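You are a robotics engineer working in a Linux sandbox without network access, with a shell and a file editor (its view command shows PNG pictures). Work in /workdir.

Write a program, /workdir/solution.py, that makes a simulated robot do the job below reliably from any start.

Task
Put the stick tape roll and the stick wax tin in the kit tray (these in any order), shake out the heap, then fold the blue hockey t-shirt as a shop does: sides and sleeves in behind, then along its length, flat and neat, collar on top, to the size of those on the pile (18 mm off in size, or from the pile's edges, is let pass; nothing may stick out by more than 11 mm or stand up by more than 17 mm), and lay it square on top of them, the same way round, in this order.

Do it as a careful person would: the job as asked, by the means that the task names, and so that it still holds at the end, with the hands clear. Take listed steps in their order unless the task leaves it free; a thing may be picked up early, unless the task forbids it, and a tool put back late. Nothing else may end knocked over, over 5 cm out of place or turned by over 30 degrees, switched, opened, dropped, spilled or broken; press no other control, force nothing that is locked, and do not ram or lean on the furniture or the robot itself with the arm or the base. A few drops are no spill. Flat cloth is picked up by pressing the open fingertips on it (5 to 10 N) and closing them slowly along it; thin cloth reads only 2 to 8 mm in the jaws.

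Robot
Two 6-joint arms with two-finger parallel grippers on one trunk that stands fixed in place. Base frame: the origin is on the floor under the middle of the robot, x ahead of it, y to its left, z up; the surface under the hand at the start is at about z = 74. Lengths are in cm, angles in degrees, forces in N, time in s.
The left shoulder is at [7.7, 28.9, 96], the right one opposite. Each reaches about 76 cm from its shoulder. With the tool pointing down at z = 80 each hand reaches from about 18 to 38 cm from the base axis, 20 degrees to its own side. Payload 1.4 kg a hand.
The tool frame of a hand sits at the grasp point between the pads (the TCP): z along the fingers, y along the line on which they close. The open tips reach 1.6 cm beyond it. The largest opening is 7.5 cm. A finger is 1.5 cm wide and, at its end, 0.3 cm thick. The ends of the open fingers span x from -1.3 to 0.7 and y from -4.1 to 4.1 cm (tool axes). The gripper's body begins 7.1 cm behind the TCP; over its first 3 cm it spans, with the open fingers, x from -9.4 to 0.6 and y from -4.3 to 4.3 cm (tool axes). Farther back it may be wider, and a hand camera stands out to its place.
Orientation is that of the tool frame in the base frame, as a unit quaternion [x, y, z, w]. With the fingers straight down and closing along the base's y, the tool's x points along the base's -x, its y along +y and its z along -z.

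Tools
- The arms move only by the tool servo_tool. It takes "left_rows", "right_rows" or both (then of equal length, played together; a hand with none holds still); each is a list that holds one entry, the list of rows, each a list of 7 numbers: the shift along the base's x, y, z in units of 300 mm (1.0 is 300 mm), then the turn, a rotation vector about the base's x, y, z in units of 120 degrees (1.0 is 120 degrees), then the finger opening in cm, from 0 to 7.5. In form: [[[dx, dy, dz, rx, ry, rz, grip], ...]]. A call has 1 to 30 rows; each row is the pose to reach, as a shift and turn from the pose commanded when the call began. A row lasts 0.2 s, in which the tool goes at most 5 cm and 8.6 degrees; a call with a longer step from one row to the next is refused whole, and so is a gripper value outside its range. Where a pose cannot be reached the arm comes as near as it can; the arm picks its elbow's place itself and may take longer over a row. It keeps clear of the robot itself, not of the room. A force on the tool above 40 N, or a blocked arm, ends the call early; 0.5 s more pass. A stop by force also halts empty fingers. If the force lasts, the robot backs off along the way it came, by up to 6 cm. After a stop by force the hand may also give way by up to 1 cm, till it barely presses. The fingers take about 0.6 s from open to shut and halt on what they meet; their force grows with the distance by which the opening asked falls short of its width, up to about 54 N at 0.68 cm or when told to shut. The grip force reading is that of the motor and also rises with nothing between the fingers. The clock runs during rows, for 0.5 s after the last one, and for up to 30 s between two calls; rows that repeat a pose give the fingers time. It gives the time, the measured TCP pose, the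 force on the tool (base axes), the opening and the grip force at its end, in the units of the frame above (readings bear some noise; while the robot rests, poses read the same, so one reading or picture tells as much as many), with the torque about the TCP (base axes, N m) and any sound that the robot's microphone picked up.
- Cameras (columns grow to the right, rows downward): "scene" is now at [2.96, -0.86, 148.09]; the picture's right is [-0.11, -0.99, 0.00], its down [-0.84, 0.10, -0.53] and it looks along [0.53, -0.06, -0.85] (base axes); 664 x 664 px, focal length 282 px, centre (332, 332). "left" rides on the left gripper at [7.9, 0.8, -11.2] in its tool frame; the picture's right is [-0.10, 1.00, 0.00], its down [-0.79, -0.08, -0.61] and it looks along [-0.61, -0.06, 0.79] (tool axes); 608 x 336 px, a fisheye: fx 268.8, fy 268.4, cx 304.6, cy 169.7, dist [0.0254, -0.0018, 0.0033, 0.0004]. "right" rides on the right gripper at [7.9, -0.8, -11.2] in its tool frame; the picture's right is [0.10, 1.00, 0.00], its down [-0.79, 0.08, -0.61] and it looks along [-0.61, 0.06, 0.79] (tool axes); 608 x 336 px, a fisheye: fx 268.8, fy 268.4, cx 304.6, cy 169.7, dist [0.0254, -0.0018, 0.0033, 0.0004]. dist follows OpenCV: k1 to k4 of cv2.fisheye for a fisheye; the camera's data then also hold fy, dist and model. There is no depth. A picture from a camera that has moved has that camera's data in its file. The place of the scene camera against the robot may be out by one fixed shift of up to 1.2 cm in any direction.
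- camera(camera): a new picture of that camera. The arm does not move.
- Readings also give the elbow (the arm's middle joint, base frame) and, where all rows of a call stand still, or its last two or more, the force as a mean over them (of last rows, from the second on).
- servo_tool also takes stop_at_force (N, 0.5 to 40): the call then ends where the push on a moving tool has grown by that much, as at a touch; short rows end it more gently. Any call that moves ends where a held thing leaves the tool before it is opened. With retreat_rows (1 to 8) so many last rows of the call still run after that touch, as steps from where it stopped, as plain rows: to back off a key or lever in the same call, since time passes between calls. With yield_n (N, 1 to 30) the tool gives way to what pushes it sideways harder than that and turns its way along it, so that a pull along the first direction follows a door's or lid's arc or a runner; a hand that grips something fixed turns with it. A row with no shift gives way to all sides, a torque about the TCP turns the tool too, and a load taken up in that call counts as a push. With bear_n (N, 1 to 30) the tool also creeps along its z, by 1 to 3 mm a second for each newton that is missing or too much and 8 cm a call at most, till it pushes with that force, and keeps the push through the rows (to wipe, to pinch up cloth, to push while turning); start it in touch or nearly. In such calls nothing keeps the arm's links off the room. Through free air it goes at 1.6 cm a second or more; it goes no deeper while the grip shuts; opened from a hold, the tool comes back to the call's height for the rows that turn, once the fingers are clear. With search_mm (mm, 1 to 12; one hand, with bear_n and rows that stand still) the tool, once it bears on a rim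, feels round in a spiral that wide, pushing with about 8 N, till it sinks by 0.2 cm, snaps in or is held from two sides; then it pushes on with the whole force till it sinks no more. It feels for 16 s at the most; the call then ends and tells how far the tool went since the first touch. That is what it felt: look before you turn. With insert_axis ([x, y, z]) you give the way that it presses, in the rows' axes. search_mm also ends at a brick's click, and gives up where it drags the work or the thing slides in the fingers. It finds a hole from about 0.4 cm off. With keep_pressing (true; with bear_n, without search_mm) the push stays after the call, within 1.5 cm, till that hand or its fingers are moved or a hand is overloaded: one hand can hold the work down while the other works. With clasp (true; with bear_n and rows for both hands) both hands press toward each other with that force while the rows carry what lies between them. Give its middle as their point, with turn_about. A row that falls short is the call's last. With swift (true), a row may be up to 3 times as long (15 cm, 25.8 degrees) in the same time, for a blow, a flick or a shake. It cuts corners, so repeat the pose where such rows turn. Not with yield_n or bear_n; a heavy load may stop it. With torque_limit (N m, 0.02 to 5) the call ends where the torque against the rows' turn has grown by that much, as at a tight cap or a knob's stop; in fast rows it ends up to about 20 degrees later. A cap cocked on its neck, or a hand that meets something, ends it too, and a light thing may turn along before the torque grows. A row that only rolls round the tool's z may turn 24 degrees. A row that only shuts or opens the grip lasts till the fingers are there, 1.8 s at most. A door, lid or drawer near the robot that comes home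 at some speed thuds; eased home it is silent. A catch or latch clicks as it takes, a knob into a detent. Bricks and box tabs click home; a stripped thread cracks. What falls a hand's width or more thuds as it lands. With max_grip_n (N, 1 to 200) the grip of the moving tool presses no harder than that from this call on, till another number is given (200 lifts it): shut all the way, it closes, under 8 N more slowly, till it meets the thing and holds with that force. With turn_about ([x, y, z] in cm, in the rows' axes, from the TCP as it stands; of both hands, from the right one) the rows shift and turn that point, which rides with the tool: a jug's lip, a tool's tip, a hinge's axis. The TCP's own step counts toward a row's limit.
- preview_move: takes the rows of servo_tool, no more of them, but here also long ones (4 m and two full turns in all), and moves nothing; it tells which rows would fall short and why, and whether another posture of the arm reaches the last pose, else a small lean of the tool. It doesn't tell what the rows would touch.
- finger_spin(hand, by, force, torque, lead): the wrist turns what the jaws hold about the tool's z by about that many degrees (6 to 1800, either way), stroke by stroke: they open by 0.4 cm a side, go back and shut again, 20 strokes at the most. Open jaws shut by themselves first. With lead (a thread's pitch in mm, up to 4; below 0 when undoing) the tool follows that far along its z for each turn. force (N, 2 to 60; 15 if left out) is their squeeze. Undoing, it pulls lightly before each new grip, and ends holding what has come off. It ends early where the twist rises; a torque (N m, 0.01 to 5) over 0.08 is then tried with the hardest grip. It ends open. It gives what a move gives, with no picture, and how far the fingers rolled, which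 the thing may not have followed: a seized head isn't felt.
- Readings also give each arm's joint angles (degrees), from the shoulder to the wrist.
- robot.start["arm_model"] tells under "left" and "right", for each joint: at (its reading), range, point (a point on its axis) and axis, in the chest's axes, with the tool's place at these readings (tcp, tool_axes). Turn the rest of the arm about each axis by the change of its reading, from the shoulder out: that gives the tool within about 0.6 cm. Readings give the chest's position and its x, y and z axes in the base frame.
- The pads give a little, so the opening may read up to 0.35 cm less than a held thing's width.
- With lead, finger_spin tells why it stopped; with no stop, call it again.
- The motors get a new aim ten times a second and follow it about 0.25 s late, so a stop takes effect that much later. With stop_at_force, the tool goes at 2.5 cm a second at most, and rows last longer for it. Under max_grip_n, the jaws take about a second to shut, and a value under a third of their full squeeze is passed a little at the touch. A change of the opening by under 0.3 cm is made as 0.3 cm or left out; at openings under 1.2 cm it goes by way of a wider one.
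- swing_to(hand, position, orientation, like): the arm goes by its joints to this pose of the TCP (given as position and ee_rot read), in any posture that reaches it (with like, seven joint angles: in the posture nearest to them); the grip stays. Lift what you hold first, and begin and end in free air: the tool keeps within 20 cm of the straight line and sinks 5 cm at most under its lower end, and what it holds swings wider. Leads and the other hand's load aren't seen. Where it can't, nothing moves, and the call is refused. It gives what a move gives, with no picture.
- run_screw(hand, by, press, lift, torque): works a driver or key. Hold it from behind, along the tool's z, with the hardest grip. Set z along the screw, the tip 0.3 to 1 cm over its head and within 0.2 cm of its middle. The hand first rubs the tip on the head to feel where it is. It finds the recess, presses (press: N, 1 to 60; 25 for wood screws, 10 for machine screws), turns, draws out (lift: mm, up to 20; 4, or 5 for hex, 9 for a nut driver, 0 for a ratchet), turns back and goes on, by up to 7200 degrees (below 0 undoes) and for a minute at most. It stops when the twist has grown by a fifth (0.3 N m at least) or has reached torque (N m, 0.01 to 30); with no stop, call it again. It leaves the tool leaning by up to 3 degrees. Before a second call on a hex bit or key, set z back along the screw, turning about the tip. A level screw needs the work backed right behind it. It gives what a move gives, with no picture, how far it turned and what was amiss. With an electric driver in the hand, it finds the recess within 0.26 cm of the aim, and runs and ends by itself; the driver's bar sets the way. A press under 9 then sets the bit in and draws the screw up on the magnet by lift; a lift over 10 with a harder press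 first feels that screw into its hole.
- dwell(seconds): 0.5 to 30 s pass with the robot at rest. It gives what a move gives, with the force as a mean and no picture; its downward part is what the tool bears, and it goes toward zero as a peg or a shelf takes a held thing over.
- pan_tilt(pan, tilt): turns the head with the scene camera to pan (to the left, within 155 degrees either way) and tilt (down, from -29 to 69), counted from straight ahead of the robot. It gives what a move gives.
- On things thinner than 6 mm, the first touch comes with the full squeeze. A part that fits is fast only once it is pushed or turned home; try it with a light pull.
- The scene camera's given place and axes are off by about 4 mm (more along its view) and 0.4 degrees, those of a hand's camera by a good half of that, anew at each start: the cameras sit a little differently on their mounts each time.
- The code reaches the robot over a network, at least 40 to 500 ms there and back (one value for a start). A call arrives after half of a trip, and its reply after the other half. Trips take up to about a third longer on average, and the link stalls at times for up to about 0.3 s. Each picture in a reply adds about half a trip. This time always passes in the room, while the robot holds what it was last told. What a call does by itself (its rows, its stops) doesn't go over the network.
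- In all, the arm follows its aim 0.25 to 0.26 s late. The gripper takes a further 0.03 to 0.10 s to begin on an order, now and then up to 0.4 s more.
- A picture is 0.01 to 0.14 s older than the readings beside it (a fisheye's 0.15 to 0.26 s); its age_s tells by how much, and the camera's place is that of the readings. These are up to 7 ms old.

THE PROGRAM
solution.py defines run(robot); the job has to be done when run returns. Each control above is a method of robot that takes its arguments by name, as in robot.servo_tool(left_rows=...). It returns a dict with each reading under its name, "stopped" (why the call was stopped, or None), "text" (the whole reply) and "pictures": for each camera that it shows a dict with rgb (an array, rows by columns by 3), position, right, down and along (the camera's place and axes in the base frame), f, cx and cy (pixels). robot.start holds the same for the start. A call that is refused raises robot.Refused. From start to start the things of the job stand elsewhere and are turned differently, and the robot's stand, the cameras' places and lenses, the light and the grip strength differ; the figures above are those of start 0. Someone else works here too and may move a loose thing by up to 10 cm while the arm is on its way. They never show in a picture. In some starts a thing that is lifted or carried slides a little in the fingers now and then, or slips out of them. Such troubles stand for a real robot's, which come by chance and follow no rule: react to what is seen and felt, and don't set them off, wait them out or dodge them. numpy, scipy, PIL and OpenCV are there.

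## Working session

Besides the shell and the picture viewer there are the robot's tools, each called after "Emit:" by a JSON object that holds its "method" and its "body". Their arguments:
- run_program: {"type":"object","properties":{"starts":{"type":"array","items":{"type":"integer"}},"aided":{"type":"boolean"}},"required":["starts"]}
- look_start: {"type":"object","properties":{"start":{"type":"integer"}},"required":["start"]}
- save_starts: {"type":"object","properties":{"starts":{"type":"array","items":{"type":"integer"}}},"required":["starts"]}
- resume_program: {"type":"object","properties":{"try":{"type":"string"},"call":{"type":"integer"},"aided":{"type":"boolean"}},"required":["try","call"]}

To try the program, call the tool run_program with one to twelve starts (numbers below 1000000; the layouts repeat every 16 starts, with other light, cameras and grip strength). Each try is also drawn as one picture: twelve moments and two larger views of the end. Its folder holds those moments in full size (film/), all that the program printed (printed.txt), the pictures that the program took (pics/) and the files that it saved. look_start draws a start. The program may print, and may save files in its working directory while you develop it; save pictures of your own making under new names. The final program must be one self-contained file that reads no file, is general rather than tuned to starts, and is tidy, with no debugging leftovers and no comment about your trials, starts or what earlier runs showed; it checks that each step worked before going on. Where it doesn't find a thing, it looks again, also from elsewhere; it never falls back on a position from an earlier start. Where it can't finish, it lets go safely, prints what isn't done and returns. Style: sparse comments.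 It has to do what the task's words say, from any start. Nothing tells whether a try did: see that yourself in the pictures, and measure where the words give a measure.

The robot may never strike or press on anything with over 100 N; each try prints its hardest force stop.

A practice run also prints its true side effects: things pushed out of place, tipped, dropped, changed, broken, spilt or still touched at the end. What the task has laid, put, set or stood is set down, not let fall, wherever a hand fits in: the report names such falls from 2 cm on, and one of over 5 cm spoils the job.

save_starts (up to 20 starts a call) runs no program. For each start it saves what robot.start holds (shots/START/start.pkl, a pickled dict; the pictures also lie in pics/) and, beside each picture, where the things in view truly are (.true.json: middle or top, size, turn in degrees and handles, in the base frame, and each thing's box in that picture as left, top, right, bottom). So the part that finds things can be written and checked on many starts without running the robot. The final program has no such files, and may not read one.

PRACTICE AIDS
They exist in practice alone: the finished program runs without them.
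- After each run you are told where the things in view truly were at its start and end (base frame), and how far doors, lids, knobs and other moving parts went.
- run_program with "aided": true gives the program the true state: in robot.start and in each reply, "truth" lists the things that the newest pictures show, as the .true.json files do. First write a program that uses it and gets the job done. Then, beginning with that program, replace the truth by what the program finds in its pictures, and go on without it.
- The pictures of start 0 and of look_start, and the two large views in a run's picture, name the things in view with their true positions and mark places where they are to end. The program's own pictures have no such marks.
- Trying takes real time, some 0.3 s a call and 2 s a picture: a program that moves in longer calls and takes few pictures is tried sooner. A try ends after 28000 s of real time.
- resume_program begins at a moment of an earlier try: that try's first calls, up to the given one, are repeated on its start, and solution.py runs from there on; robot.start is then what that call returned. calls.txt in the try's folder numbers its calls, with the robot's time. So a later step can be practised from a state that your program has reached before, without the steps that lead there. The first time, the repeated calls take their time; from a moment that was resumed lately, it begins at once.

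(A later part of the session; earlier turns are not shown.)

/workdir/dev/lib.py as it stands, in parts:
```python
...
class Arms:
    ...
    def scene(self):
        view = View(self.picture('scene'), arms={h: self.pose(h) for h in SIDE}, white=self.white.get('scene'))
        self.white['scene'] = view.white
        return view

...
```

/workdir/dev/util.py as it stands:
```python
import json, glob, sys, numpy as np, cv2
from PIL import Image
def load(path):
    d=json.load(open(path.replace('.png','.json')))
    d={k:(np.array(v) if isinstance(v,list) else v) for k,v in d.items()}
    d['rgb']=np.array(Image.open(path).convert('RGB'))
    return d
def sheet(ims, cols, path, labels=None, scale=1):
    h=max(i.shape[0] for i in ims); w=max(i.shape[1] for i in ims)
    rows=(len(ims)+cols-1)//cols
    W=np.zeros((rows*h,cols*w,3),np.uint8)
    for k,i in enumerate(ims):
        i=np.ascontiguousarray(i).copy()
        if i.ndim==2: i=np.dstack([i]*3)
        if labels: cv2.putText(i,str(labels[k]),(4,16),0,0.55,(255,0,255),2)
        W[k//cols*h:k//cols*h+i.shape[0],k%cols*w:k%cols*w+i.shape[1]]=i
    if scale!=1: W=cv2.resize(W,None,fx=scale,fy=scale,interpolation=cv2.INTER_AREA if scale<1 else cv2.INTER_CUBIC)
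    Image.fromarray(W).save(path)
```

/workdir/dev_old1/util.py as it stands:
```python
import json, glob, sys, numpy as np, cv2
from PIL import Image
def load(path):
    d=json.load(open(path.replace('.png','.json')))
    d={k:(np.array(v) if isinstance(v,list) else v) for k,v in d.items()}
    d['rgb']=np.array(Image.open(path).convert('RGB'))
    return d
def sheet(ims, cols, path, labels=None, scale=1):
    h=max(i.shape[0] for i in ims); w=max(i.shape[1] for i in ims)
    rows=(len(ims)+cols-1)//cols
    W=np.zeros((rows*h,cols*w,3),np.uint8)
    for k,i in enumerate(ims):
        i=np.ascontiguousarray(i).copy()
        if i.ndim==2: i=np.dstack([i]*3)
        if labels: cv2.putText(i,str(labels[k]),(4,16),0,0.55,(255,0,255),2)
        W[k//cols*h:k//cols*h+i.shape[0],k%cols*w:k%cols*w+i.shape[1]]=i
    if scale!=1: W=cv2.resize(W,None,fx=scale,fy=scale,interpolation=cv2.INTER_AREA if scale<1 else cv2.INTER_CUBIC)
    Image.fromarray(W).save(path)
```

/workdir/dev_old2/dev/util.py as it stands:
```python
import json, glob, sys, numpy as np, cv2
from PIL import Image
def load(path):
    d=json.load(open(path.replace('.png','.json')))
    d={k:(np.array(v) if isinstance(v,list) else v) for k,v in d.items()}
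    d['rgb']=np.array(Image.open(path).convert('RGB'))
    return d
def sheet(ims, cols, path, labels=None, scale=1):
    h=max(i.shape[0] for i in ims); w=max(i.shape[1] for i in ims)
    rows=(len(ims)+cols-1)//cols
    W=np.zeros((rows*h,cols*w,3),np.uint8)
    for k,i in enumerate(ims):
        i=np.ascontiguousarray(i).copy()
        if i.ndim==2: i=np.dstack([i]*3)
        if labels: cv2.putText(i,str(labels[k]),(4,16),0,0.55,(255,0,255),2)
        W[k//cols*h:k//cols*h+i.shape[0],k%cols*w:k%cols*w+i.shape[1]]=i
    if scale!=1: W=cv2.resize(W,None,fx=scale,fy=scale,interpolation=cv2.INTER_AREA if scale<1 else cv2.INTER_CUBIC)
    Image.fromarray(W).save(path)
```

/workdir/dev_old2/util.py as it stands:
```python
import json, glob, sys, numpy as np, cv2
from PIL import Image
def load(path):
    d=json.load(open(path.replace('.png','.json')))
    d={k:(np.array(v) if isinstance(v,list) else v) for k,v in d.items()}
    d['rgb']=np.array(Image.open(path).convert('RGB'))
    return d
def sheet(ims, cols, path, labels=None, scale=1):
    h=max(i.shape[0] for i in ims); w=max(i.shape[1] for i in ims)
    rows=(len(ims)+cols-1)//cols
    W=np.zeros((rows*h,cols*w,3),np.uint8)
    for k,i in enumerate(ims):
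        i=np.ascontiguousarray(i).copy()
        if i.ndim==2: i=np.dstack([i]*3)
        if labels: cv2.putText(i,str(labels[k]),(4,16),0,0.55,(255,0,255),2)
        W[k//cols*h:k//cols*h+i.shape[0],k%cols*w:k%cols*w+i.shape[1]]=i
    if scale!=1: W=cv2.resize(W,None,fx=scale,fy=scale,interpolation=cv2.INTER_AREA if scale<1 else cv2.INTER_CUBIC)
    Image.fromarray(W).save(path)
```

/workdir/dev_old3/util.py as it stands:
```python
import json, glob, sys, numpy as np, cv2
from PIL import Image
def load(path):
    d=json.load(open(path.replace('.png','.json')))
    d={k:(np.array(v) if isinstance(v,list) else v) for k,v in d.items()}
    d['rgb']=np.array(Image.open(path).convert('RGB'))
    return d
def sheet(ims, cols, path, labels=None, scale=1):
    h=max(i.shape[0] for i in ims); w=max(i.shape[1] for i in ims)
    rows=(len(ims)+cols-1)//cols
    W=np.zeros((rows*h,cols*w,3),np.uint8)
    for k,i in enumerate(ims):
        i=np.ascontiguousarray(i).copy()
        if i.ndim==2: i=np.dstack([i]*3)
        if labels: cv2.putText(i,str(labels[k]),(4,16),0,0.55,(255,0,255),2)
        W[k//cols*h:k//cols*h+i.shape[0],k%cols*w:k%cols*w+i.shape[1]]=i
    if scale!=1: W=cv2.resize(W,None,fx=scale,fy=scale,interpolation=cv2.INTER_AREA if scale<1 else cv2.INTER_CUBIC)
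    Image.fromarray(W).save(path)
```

View /workdir/v/a.png

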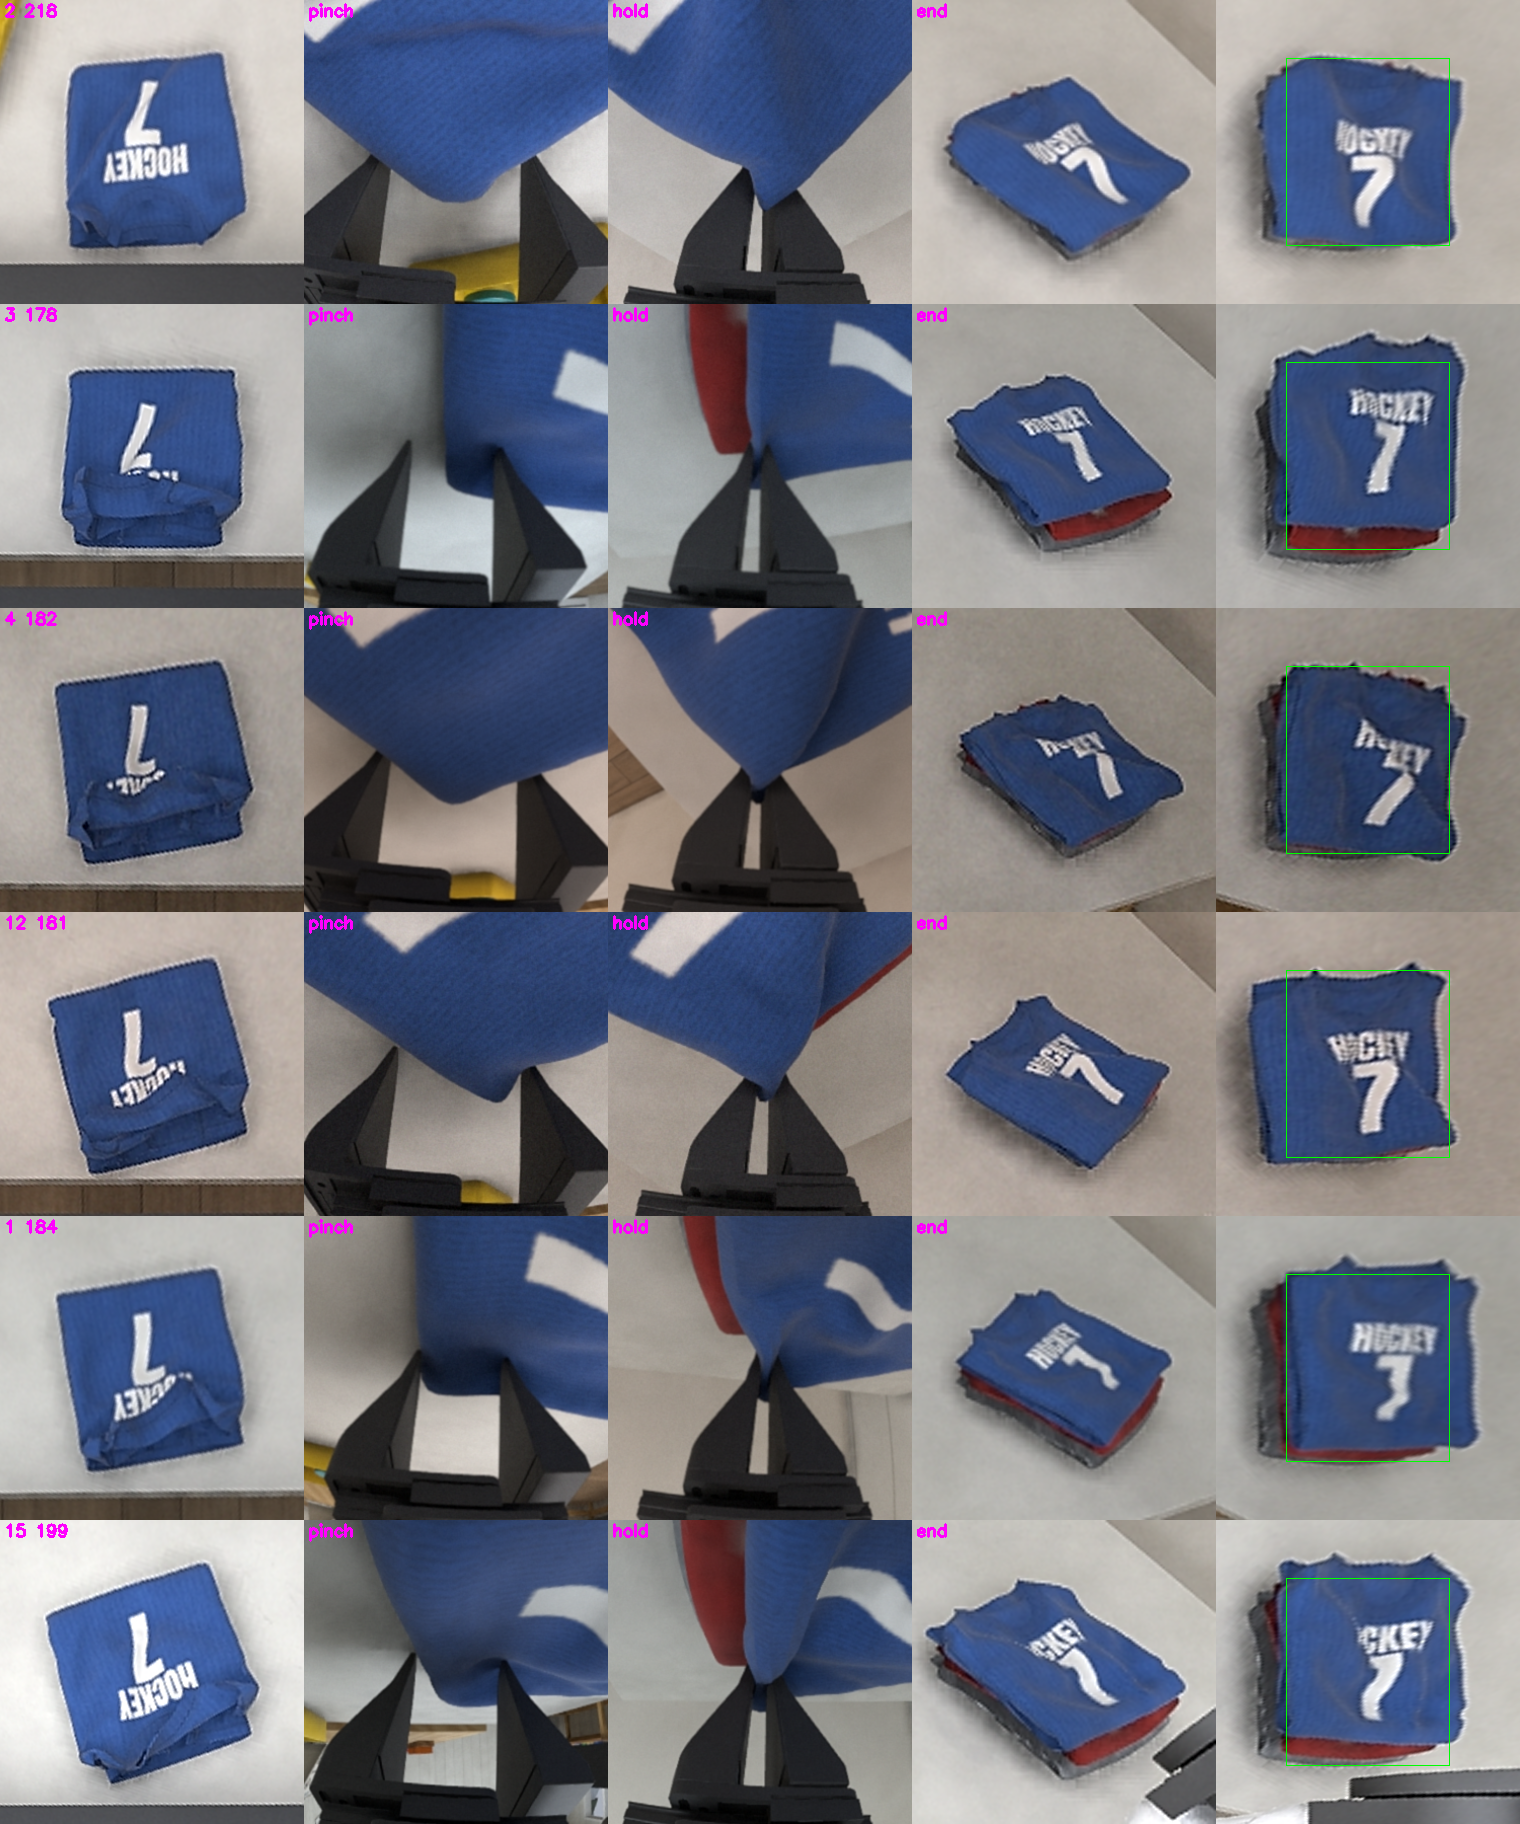

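```bash
cd /workdir; python3 - <<'E'
import glob,sys,cv2,numpy as np
sys.path.insert(0,'/workdir/dev')
from util import *
ims=[];labs=[]
for s,ns in ((9,(98,166,183,221)),):
    for n in ns:
        f=f'/workdir/runs/022_start{s}/pics/{n:03d}_scene.png'
        ims.append(cv2.resize(load(f)['rgb'][60:380,80:420],None,fx=1.38,fy=1.38,interpolation=cv2.INTER_CUBIC)); labs.append(f'{s} {n}')
for s in (7,5,8,10):
    fs=sorted(glob.glob(f'/workdir/runs/022_start{s}/pics/*scene.png'))
    print(s,[f.split('/')[-1][:3] for f in fs])
sheet(ims,4,'/workdir/v/a.png',labs)
E
grep -h "PTS end" runs/0*/log.txt | grep -o "top.*" | sort | tr '\n' ' '; echo; grep -h "PTS packet" runs/0*/log.txt | grep -o "nk.*" | sort -k3 | tr '\n' ' '
```

```text
7 ['000', '004', '006', '007', '008', '009', '010', '025', '032', '033', '034', '035', '041', '042', '043', '044', '056', '063', '064', '065', '066', '067', '068', '084', '085', '107', '108', '111', '117', '118', '121', '127', '128', '131', '137', '138', '140', '146', '147', '149', '153', '175', '176', '178', '183', '184', '187', '192', '193', '196', '201', '202', '204', '209', '210', '212', '216', '226', '240', '255', '257', '281', '282', '295']
5 ['000', '003', '005', '006', '007', '008', '009', '010', '011', '028', '029', '030', '031', '032', '049', '056', '057', '058', '059', '071', '078', '079', '080', '081', '097', '113', '126', '128', '143', '145', '163', '165', '179', '181', '201', '202', '204', '209', '210', '213', '217', '245', '246', '260']
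8 ['000', '003', '005', '006', '007', '008', '009', '021', '029', '030', '031', '032', '044', '051', '052', '053', '054', '055', '056', '072', '073', '089', '110', '126', '128', '146', '148', '169', '170', '175', '202', '203', '205', '210', '211', '214', '219', '220', '223', '228', '257', '258', '271']
10 ['000', '004', '006', '009', '012', '013', '014', '015', '027', '035', '036', '037', '038', '050', '057', '058', '059', '060', '061', '062', '079', '080', '092', '112', '126', '128', '143', '150', '162', '164', '178', '180', '200', '201', '203', '207', '242', '243', '257']
top 76.2 top 77.9 top 78.0 top 79.2 top 79.7 top 8.1 top 80.4 top 80.5 top 81.4 top 81.5 top 81.5 top 81.6 top 81.7 top 81.7 top 81.9 top 81.9 top 82.3 top 82.3 top 82.3 top 82.4 top 82.5 top 82.8 top 82.9 top 83.2 top 84.3 top 84.5 top 86.2 
nk(22.6,-5.3,74.1) top 77.5 nk(25.7,-9.8,75.2) top 77.7 nk(22.1,-3.6,72.4) top 77.9 nk(25.5,-4.0,74.6) top 77.9 nk(22.1,-2.7,73.0) top 78.0 nk(19.1,-7.7,74.2) top 78.1 nk(21.1,-4.2,75.3) top 78.1 nk(20.0,-4.5,75.0) top 78.2 nk(20.7,-4.4,74.8) top 78.2 nk(20.1,-4.0,74.2) top 78.5 nk(22.7,-4.8,75.0) top 78.7 nk(31.8,-2.9,76.6) top 78.7 nk(27.6,-10.3,76.3) top 78.9 nk(21.7,-6.5,74.8) top 79.0 nk(24.2,-10.2,76.5) top 79.1 nk(27.0,1.3,78.1) top 79.4 nk(26.9,-0.6,76.6) top 79.7 nk(33.6,-1.1,76.2) top 79.9 nk(31.9,0.3,77.1) top 80.2 nk(32.0,-3.6,76.9) top 80.8 
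```

View /workdir/v/a.png

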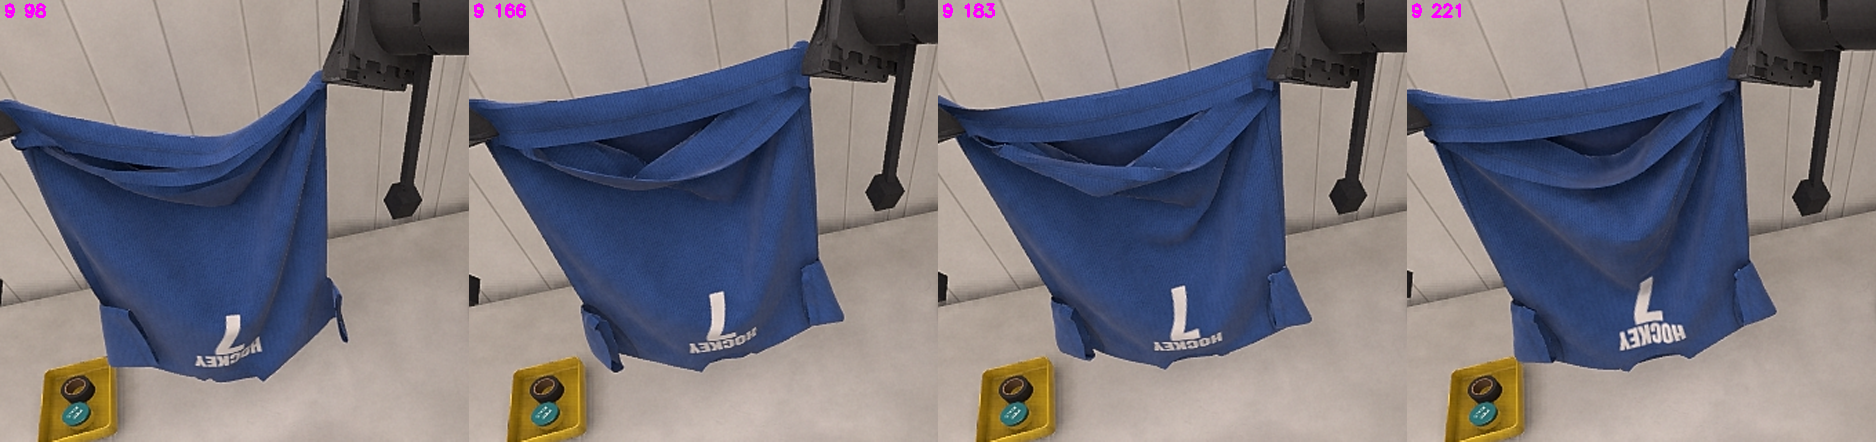

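```bash
cd /workdir; python3 - <<'E'
import json,glob
for s in (0,1):
    f=sorted(glob.glob(f'shots/{s}/pics/*scene*.true.json'))[0]
    d=json.load(open(f))
    for t in (d if isinstance(d,list) else d.get('things',d)):
        if 'shirt' in str(t.get('name')) or 'pile' in str(t.get('name')): print(s,t)
from PIL import Image
im=Image.open('runs/022_start1/film.png'); print(im.size)
E
```

```text
0 {'name': 'blue hockey t-shirt', 'centre': [45.1, -17.3, 77.2], 'corners': [[48.3, -27.4, 74.9], [56.1, -8.7, 74.4], [41.5, -7.2, 74.8], [34.2, -19.0, 79.8]], 'top_z': 83.4, 'own_corners': [[42.8, -23.3, 74.1], [45.5, -16.2, 74.1], [55.3, -11.0, 74.1], [50.6, -23.6, 74.1]], 'lies_open': 0.18, 'neck': [56.7, -14.8, 74.3], 'box': [335, 304, 405, 363]}
1 {'name': 'blue hockey t-shirt', 'centre': [52.4, -29.2, 74.2], 'corners': [[26.3, -47.3, 74.2], [64.9, -56.7, 74.3], [65.2, -1.9, 74.3], [26.5, -10.8, 74.3]], 'top_z': 74.7, 'own_corners': [[26.3, -47.3, 74.2], [26.5, -10.8, 74.3], [65.2, -1.9, 74.3], [64.9, -56.7, 74.3]], 'lies_open': 1.0, 'neck': [74.8, -29.4, 74.2], 'box': [253, 195, 437, 340]}
(1280, 1000)
```

View /workdir/runs/022_start1/film.png

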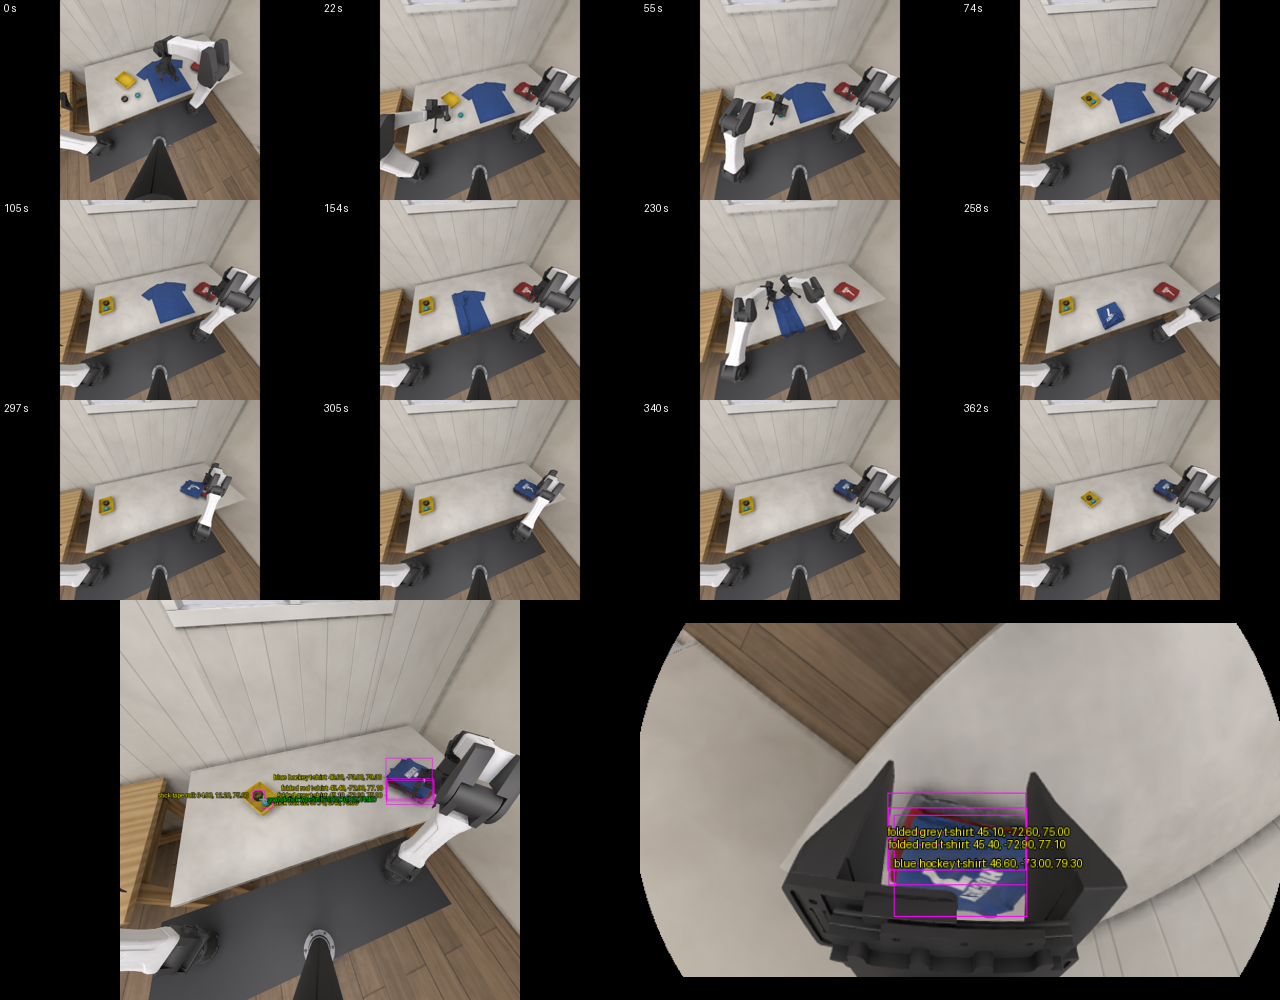

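```bash
cd /workdir; sed -n '/^def fold_strip/,$p' dev_old3/fold.py; grep -n "def let_go" -A12 dev_old3/moves.py; for r in 019 020 021 022; do for d in runs/${r}_start*; do grep -qE "PTS packet" $d/log.txt && { echo "== $d"; grep -E "HEM draw|sights|PTS (down|packet)" $d/log.txt | cut -c1-170; }; done; done 2>/dev/null | tail -120
```

```text
def fold_strip(A, view, mask, F):
    """Moves the strip if it has to, or else folds it along its length."""
    turn, pull = strip_swing(A, F)[0], shoulder_pull(A, F)[0]
    log('pull', pull, 'turn', turn, strip_cost(A, F), rolling_place(A, F))  # DEV
    if turn:
        slide(A, [swung(F, t)(38, 0) for t in np.linspace(0, turn, 10)], turn)
        return swung(F, turn)
    if pull:
        a = next((a for a in range(6 + pull // 3, 44) if F(a - pull, 0)[0] > max(A.edge + 2.5, 24)), 44)
        slide(A, [F(a, 0), F(a - pull, 0)])
        return F
    points = GRID[mask]
    for h, s in shoulder_sides(F).items():
        out = dirv(F.yaw + s * 58)
        corner = points[np.argsort(points @ out)[-6:]].mean(0)
        pinch(A, h, corner - OPT.get('inset', 1.6) * out, F.yaw - s * 32, -0.6 * out, mask, OPT.get('corner', 3.0), 0.9, slack=20)
        if h == 'left' and s < 0:
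            make_way(A, h)
    return roll_over(A, F)


def roll_over(A, F):
    """Draws the strip into place and rolls its upper half over the lower, low enough to keep the sleeves in."""
    sides = shoulder_sides(F)
    a, b = np.array([F.local(A.felt_tip(h) - xyz(A.offset[h], 0)) for h in SIDE]).T
    span, yaws = abs(b[0] - b[1]) / 2 - 0.2, {h: yaw_of(A.cmd[h][1]) for h in SIDE}

    def over(G, way, face=85):
        return {h: ([G(a, s * span, z + A.floor[h]) + xyz(A.offset[h], 0) for a, z in way],
                    facing_within(h, G(way[-1][0], s * span), yaws[h] + wrap(G.yaw - s * face - yaws[h], 180))) for h, s in sides.items()}

    draw = max(rolling_place(A, Frame(F(0, b.mean()), F.yaw))[0], 1)
    H = Frame(F(draw, b.mean()), F.yaw)
    carry(A, over(H, [(a.mean() - draw + 1, 3), (44, 8)], 32), 2.5)
    lower = A.scene().plan('blue', TABLE + 0.6) & drawn(H(np.array([4, 22, 22, 4]), np.array([-18, -18, 18, 18])))
    facts(A, 'ahead'); log('HEM', 'draw', draw, H.o, H.yaw, 'span', span, area(lower))  # DEV
    if area(lower) > 320:
        seen = oblong(GRID[lower], F.yaw)[0]
        log('HEM', seen.o, seen.yaw)  # DEV
        if abs(seen.yaw - F.yaw) < 14 and abs(H.local(seen.o)[1]) < 6:
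            H = Frame(seen(-4, 0), seen.yaw)
    carry(A, over(H, [(35, 7.5), (24, 7.5)]), 3.5)
    carry(A, over(H, [(15, 8), (9, 7.5)]), 3.5)
    for look in range(2):
        to_hem, to_side = {}, {}
        for h, s in sides.items():
            view, tip, z = A.close_up(h), A.felt_tip(h)[:2], 0.6 + A.floor[h]
            hem = middling(cloth_ends(view, tip - s * np.arange(0.0, 4)[:, None] * H.v, -H.u, z, 15))
            to_hem[h] = H.local(tip - A.offset[h])[0] if hem is None else hem
            to_side[s] = middling(cloth_ends(view, tip - (to_hem[h] - np.arange(0.7, 3, 0.5))[:, None] * H.u, s * H.v, z, 6))
            log('  sights', h, hem, to_side[s], H.local(tip - A.offset[h]))  # DEV
        sideways = 0.0 if None in to_side.values() else np.clip((to_side[1] - to_side[-1]) / 2, -2.5, 2.5)
        if look: break  # DEV
        ends = {h: A.tip(h) + xyz(H.u * (OPT.get('short', 5.0) - to_hem[h]) + H.v * sideways, 0) for h in SIDE}
        carry(A, {h: ([end, end + to_height(A, h, 2.8)], A.cmd[h][1]) for h, end in ends.items()}, 1.5)
    facts(A, 'down', True)  # DEV
    let_go(A, {h: -OPT.get('brush', 2.5) * H.u for h in SIDE})
    return Frame(H(24, 0), H.yaw + 180)
124:def let_go(A, onward, opening=2.5):
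125-    """Opens, strokes on along the given shifts to uncurl the cloth's end, and lifts."""
126-    rows = {}
127-    for h, shift in onward.items():
128-        tip, R = A.tip(h), A.cmd[h][1]
129-        way = [tip + xyz(shift, 0) * k + UP * z for k, z in ((0.5, 0.1), (1, 0.4), (1.2, 3), (1.2, 7))]
130-        rows[h] = [(*A.cmd[h], opening)] + [(*tip_pose(h, p, R, 1.0), opening) for p in way]
131-    A.play(kept_apart(rows) if len(rows) == 2 else rows)
132-
133-
134-def set_down(A, hands, height=3.0):
135-    if hands:
136-        A.glide({h: ([A.tip(h) + UP * min(to_height(A, h, height)[2], -0.1)], A.cmd[h][1]) for h in hands})
== runs/020_start11
HEM draw 15 [25.6 -1.8] [29.5 -3.3] -6.24 span 8.88 
  sights left 5.8 2.0 [7.  8.9]
  sights right 5.15 2.7 [ 6.9 -9.1]
  sights left 3.2 2.3 [4.5 8.8]
  sights right 3.25 2.3 [ 5.  -9.4]
  PTS down t=202 hR(26.6,-8.6,74.6) hL(27.6,1.2,74.9) sL(33.9,-3.1,75.3) sR(34.1,-9.7,74.7) nk(32.7,-2.4,77.2) top 79.1
  PTS packet t=213 hR(26.6,-8.6,74.6) hL(27.6,1.2,74.7) sL(34.0,-3.1,75.3) sR(34.1,-9.7,74.8) nk(26.9,-0.6,76.6) top 79.7
== runs/020_start15
HEM draw 13 [20.1 -8.1] [24.3 -6.3] -4.74 span 8.87 
  sights left 6.05 1.2 [7.2 9. ]
  sights right 7.3 0.3 [ 7.  -9.3]
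  sights left 3.65 1.1 [4.3 9.1]
  sights right 3.8 0.9 [ 2.8 -8.7]
  PTS down t=197 hR(21.6,-9.0,75.0) hL(23.2,-2.5,75.4) sL(29.6,-4.1,74.5) sR(33.3,-12.1,76.6) nk(26.9,-7.9,78.7) top 81.0
  PTS packet t=207 hR(21.5,-9.0,74.9) hL(23.0,-2.6,75.1) sL(29.6,-4.1,74.5) sR(33.4,-12.1,76.6) nk(19.1,-7.7,74.2) top 78.1
== runs/020_start9
HEM draw 13 [25.6 -3.6] [29.3 -0.8] 2.09 span 8.47 
  sights left 7.4 1.0 [6.9 8.9]
  sights right 7.65 0.9 [ 7.4 -8.3]
  sights left 3.15 0.9 [2.8 8.7]
  sights right 2.7 1.2 [ 2.6 -8.4]
  PTS down t=208 hR(26.3,-2.0,74.8) hL(26.3,1.8,74.8) sL(31.3,2.1,74.9) sR(34.5,-1.5,76.2) nk(29.4,-3.0,78.3) top 80.4
  PTS packet t=216 hR(26.2,-2.0,74.9) hL(26.2,1.8,74.8) sL(31.3,2.1,74.9) sR(34.5,-1.4,76.2) nk(22.1,-3.6,72.4) top 77.9
== runs/021_start12
HEM draw 14 [25.5 -8. ] 7.41 span 7.91 372.31
  sights left 9.75 2.5 [9.7 7.6]
  sights right 9.4 1.4 [ 9.3 -8.4]
  sights left 5.05 2.3 [4.9 8. ]
  sights right 5.35 2.3 [ 5.  -7.8]
  PTS down t=211 hR(26.8,-11.3,75.7) hL(27.3,-4.8,76.2) sL(34.3,-9.2,74.8) sR(40.3,-9.0,74.7) nk(34.0,-8.3,78.2) top 80.4
  PTS packet t=220 hR(26.8,-11.3,75.6) hL(27.1,-5.0,75.5) sL(34.3,-9.2,75.0) sR(40.3,-9.0,74.7) nk(25.7,-9.8,75.2) top 77.7
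== runs/021_start4
HEM draw 14 [25. -4.] 1.88 span 9.59 351.31
  sights left 7.5 0.2 [9.4 9.8]
  sights right 7.35 -1.0 [ 9.5 -9.6]
  sights left 5.5 -0.5 [ 7.1 10.2]
  sights right 6.75 -0.4 [ 7.2 -9.1]
  PTS down t=225 hR(27.9,-1.8,75.1) hL(28.0,1.2,75.3) sL(37.4,3.6,74.9) sR(38.6,-3.4,76.3) nk(35.5,-3.7,78.0) top 80.5
  PTS packet t=236 hR(27.8,-1.8,75.0) hL(27.9,1.0,74.9) sL(37.4,3.6,74.9) sR(38.6,-3.4,76.3) nk(25.5,-4.0,74.6) top 77.9
== runs/022_start1
HEM draw 16 [27.4 -2.9] 6.56 span 7.57 363.06
  sights left 9.3 2.2 [9.8 7.6]
  sights right 9.0 2.0 [ 9.3 -7.9]
  sights left 5.3 2.5 [5.2 7.5]
  sights right 5.05 2.6 [ 5.5 -7.7]
  PTS down t=247 hR(28.4,-9.8,75.1) hL(27.6,-4.2,75.4) sL(34.4,-9.0,75.1) sR(34.8,-2.8,74.8) nk(34.5,-3.9,76.5) top 78.4
  PTS packet t=258 hR(28.4,-9.8,75.1) hL(27.7,-4.3,75.3) sL(34.4,-9.0,75.2) sR(34.8,-2.8,74.9) nk(32.0,-3.6,76.9) top 80.8
== runs/022_start12
HEM draw 16 [25.  -2.4] 9.14 span 8.06 378.56
  sights left 9.35 1.7 [9.2 8.3]
  sights right 8.65 1.3 [ 9.6 -8.3]
  sights left 5.3 1.3 [5.1 8.6]
  sights right 5.3 1.8 [ 5.7 -8.3]
  PTS down t=227 hR(27.9,-11.2,75.0) hL(26.2,-4.3,75.6) sL(35.0,-7.5,74.5) sR(38.6,-6.8,74.5) nk(33.0,-3.1,76.8) top 78.0
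  PTS packet t=241 hR(27.8,-11.2,75.0) hL(26.2,-4.4,75.5) sL(35.0,-7.5,74.5) sR(38.6,-6.8,74.5) nk(31.8,-2.9,76.6) top 78.7
== runs/022_start15
HEM draw 18 [23.3 -0.3] 16.68 span 8.95 364.75
  sights left 8.75 -0.2 [9.7 9. ]
  sights right 7.75 0.4 [ 9.8 -9.3]
  sights left 4.85 0.2 [5.9 8.5]
  sights right 5.5 0.2 [ 7.  -9.6]
  PTS down t=268 hR(26.2,-2.7,75.6) hL(25.3,2.0,76.4) sL(31.7,12.4,74.6) sR(38.3,-1.9,76.3) nk(30.7,2.2,79.0) top 79.9
  PTS packet t=278 hR(26.2,-2.6,75.3) hL(24.9,1.7,75.5) sL(31.7,12.3,74.5) sR(38.3,-1.9,76.3) nk(27.0,1.3,78.1) top 79.4
== runs/022_start2
HEM draw 10 [20.4 -5.2] 1.1 span 9.41 341.38
  sights left 8.0 1.2 [9.5 9.3]
  sights right 6.0 -0.5 [  9.1 -10. ]
  sights left 5.25 0.9 [ 6.4 10. ]
  sights right 6.7 0.3 [ 8.3 -8.8]
  PTS down t=258 hR(31.1,-16.5,74.3) hL(21.6,-2.4,75.9) sL(34.1,-1.9,74.9) sR(31.3,-5.4,74.4) nk(29.7,-4.8,78.7) top 80.9
  PTS packet t=267 hR(31.2,-16.6,74.5) hL(21.6,-2.5,75.8) sL(34.1,-1.9,74.9) sR(31.3,-5.5,74.5) nk(21.7,-6.5,74.8) top 79.0
== runs/022_start3
HEM draw 14 [24.5 -0.5] -4.8 span 8.0 349.56
  sights left 8.4 0.4 [9.3 8.4]
  sights right 7.85 1.0 [ 9.3 -8.3]
  sights left 4.3 1.1 [5.8 7.9]
  sights right 5.25 1.0 [ 6.6 -8.4]
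  PTS down t=202 hR(25.4,-4.0,74.9) hL(25.5,3.3,74.7) sL(32.7,-5.2,75.4) sR(34.3,-4.0,74.6) nk(32.5,-0.1,77.8) top 79.0
  PTS packet t=211 hR(25.4,-4.0,75.0) hL(25.4,3.3,74.7) sL(32.7,-5.1,75.5) sR(34.3,-4.0,74.6) nk(31.9,0.3,77.1) top 80.2
== runs/022_start4
HEM draw 14 [26.5  0.1] 4.46 span 8.62 370.62
  sights left 7.9 1.6 [9.4 8.7]
  sights right 8.4 0.9 [ 9.4 -9.2]
  sights left 5.35 1.3 [6.5 9. ]
  sights right 5.1 2.0 [ 6.  -8.5]
  PTS down t=238 hR(29.3,-8.2,75.5) hL(27.8,-1.6,76.2) sL(33.8,-7.4,75.4) sR(36.5,-5.9,74.5) nk(35.4,-1.3,77.9) top 79.9
  PTS packet t=248 hR(29.3,-8.1,75.5) hL(27.8,-1.6,76.0) sL(33.8,-7.4,75.6) sR(36.5,-5.9,74.5) nk(33.6,-1.1,76.2) top 79.9
```

```bash
cd /workdir; ls runs/022_start0/pics/*scene.png | sed 's/.*\///' | tr '\n' ' '; P=runs/022_start; RES=0.22 BOX="(20,80,-42,40)" python3 dev/show.py 5 ${P}5/pics/128_scene.png ${P}5/pics/145_scene.png ${P}5/pics/165_scene.png ${P}5/pics/181_scene.png ${P}5/pics/217_scene.png ${P}8/pics/128_scene.png ${P}8/pics/148_scene.png ${P}8/pics/175_scene.png ${P}8/pics/205_scene.png ${P}8/pics/228_scene.png ${P}10/pics/128_scene.png ${P}10/pics/164_scene.png ${P}10/pics/180_scene.png ${P}10/pics/203_scene.png ${P}10/pics/207_scene.png
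```

```text
000_scene.png 004_scene.png 006_scene.png 007_scene.png 008_scene.png 009_scene.png 010_scene.png 011_scene.png 012_scene.png 029_scene.png 030_scene.png 031_scene.png 032_scene.png 033_scene.png 046_scene.png 053_scene.png 054_scene.png 055_scene.png 056_scene.png 068_scene.png 075_scene.png 076_scene.png 077_scene.png 078_scene.png 094_scene.png 111_scene.png 128_scene.png 135_scene.png 148_scene.png 155_scene.png 174_scene.png 181_scene.png 195_scene.png 197_scene.png 211_scene.png 217_scene.png 239_scene.png 240_scene.png 254_scene.png 
```

View /workdir/v/a.png

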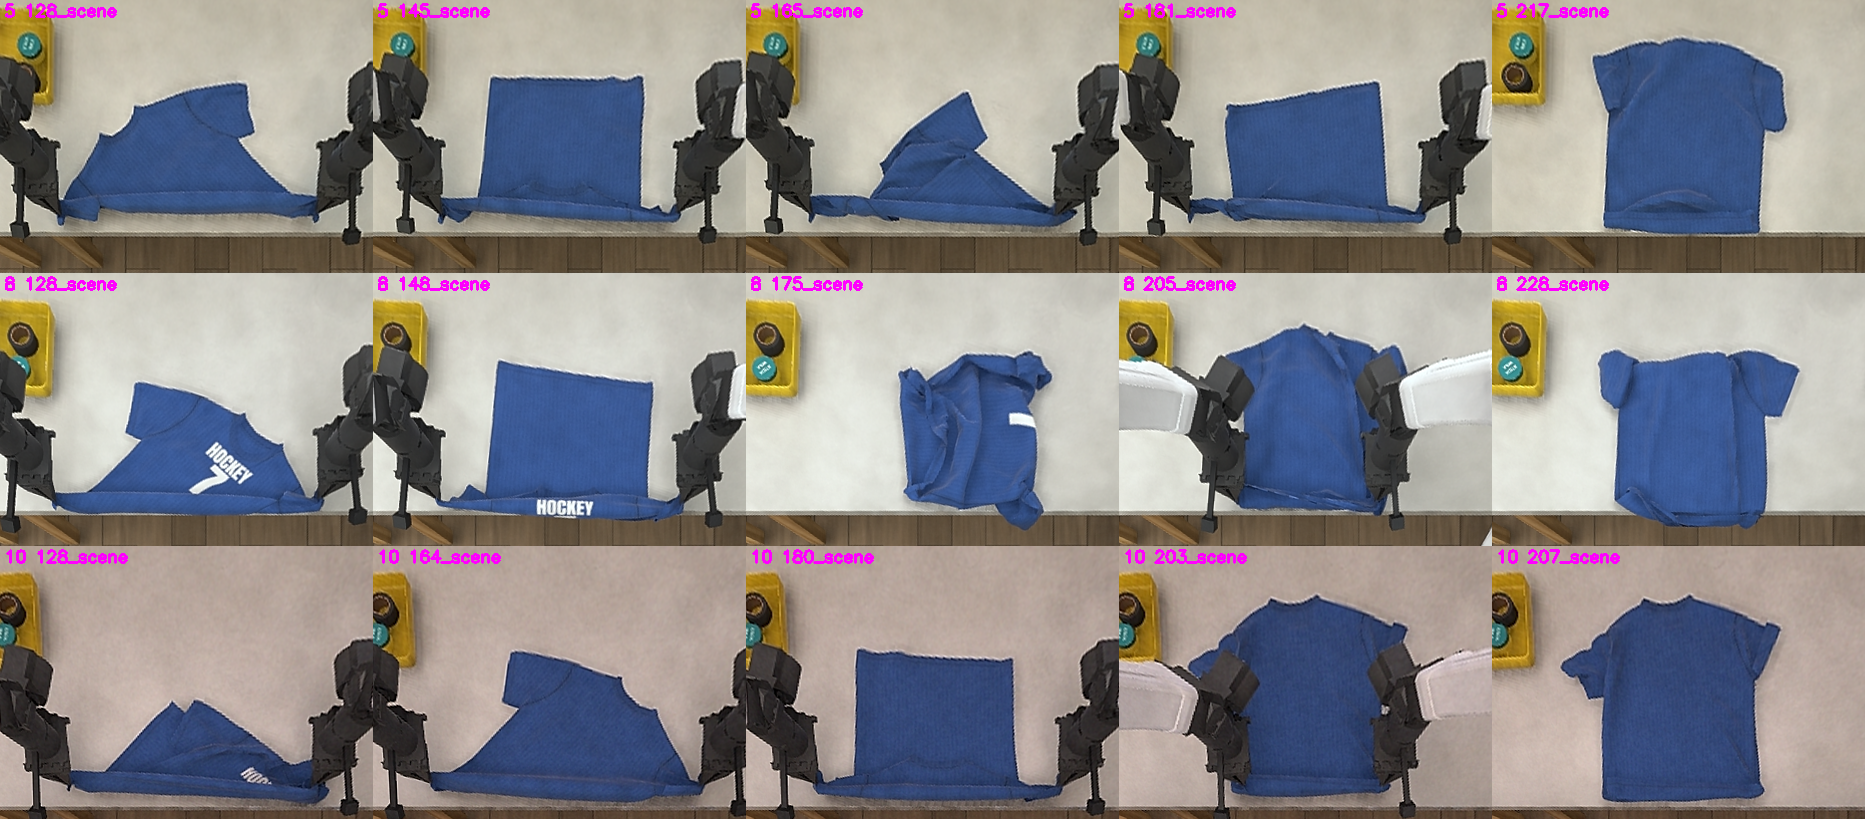

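```bash
cd /workdir; P=runs/022_start0/pics; RES=0.22 BOX="(20,75,-42,40)" python3 dev/show.py 5 $P/078_scene.png $P/094_scene.png $P/111_scene.png $P/135_scene.png $P/155_scene.png $P/181_scene.png $P/197_scene.png $P/217_scene.png; cp v/a.png v/c.png;  RAW="(90,60,500,420)" RES=0.22 BOX="(20,75,-42,40)" python3 dev/show.py 5 $P/128_scene.png $P/148_scene.png $P/174_scene.png $P/195_scene.png $P/211_scene.png; python3 - <<'E'
from PIL import Image
a,b=Image.open('/workdir/v/c.png'),Image.open('/workdir/v/a.png')
w=Image.new('RGB',(max(a.width,b.width),a.height+b.height)); w.paste(a,(0,0)); w.paste(b,(0,a.height)); w.save('/workdir/v/a.png')
E
```

```text
(no output)
```

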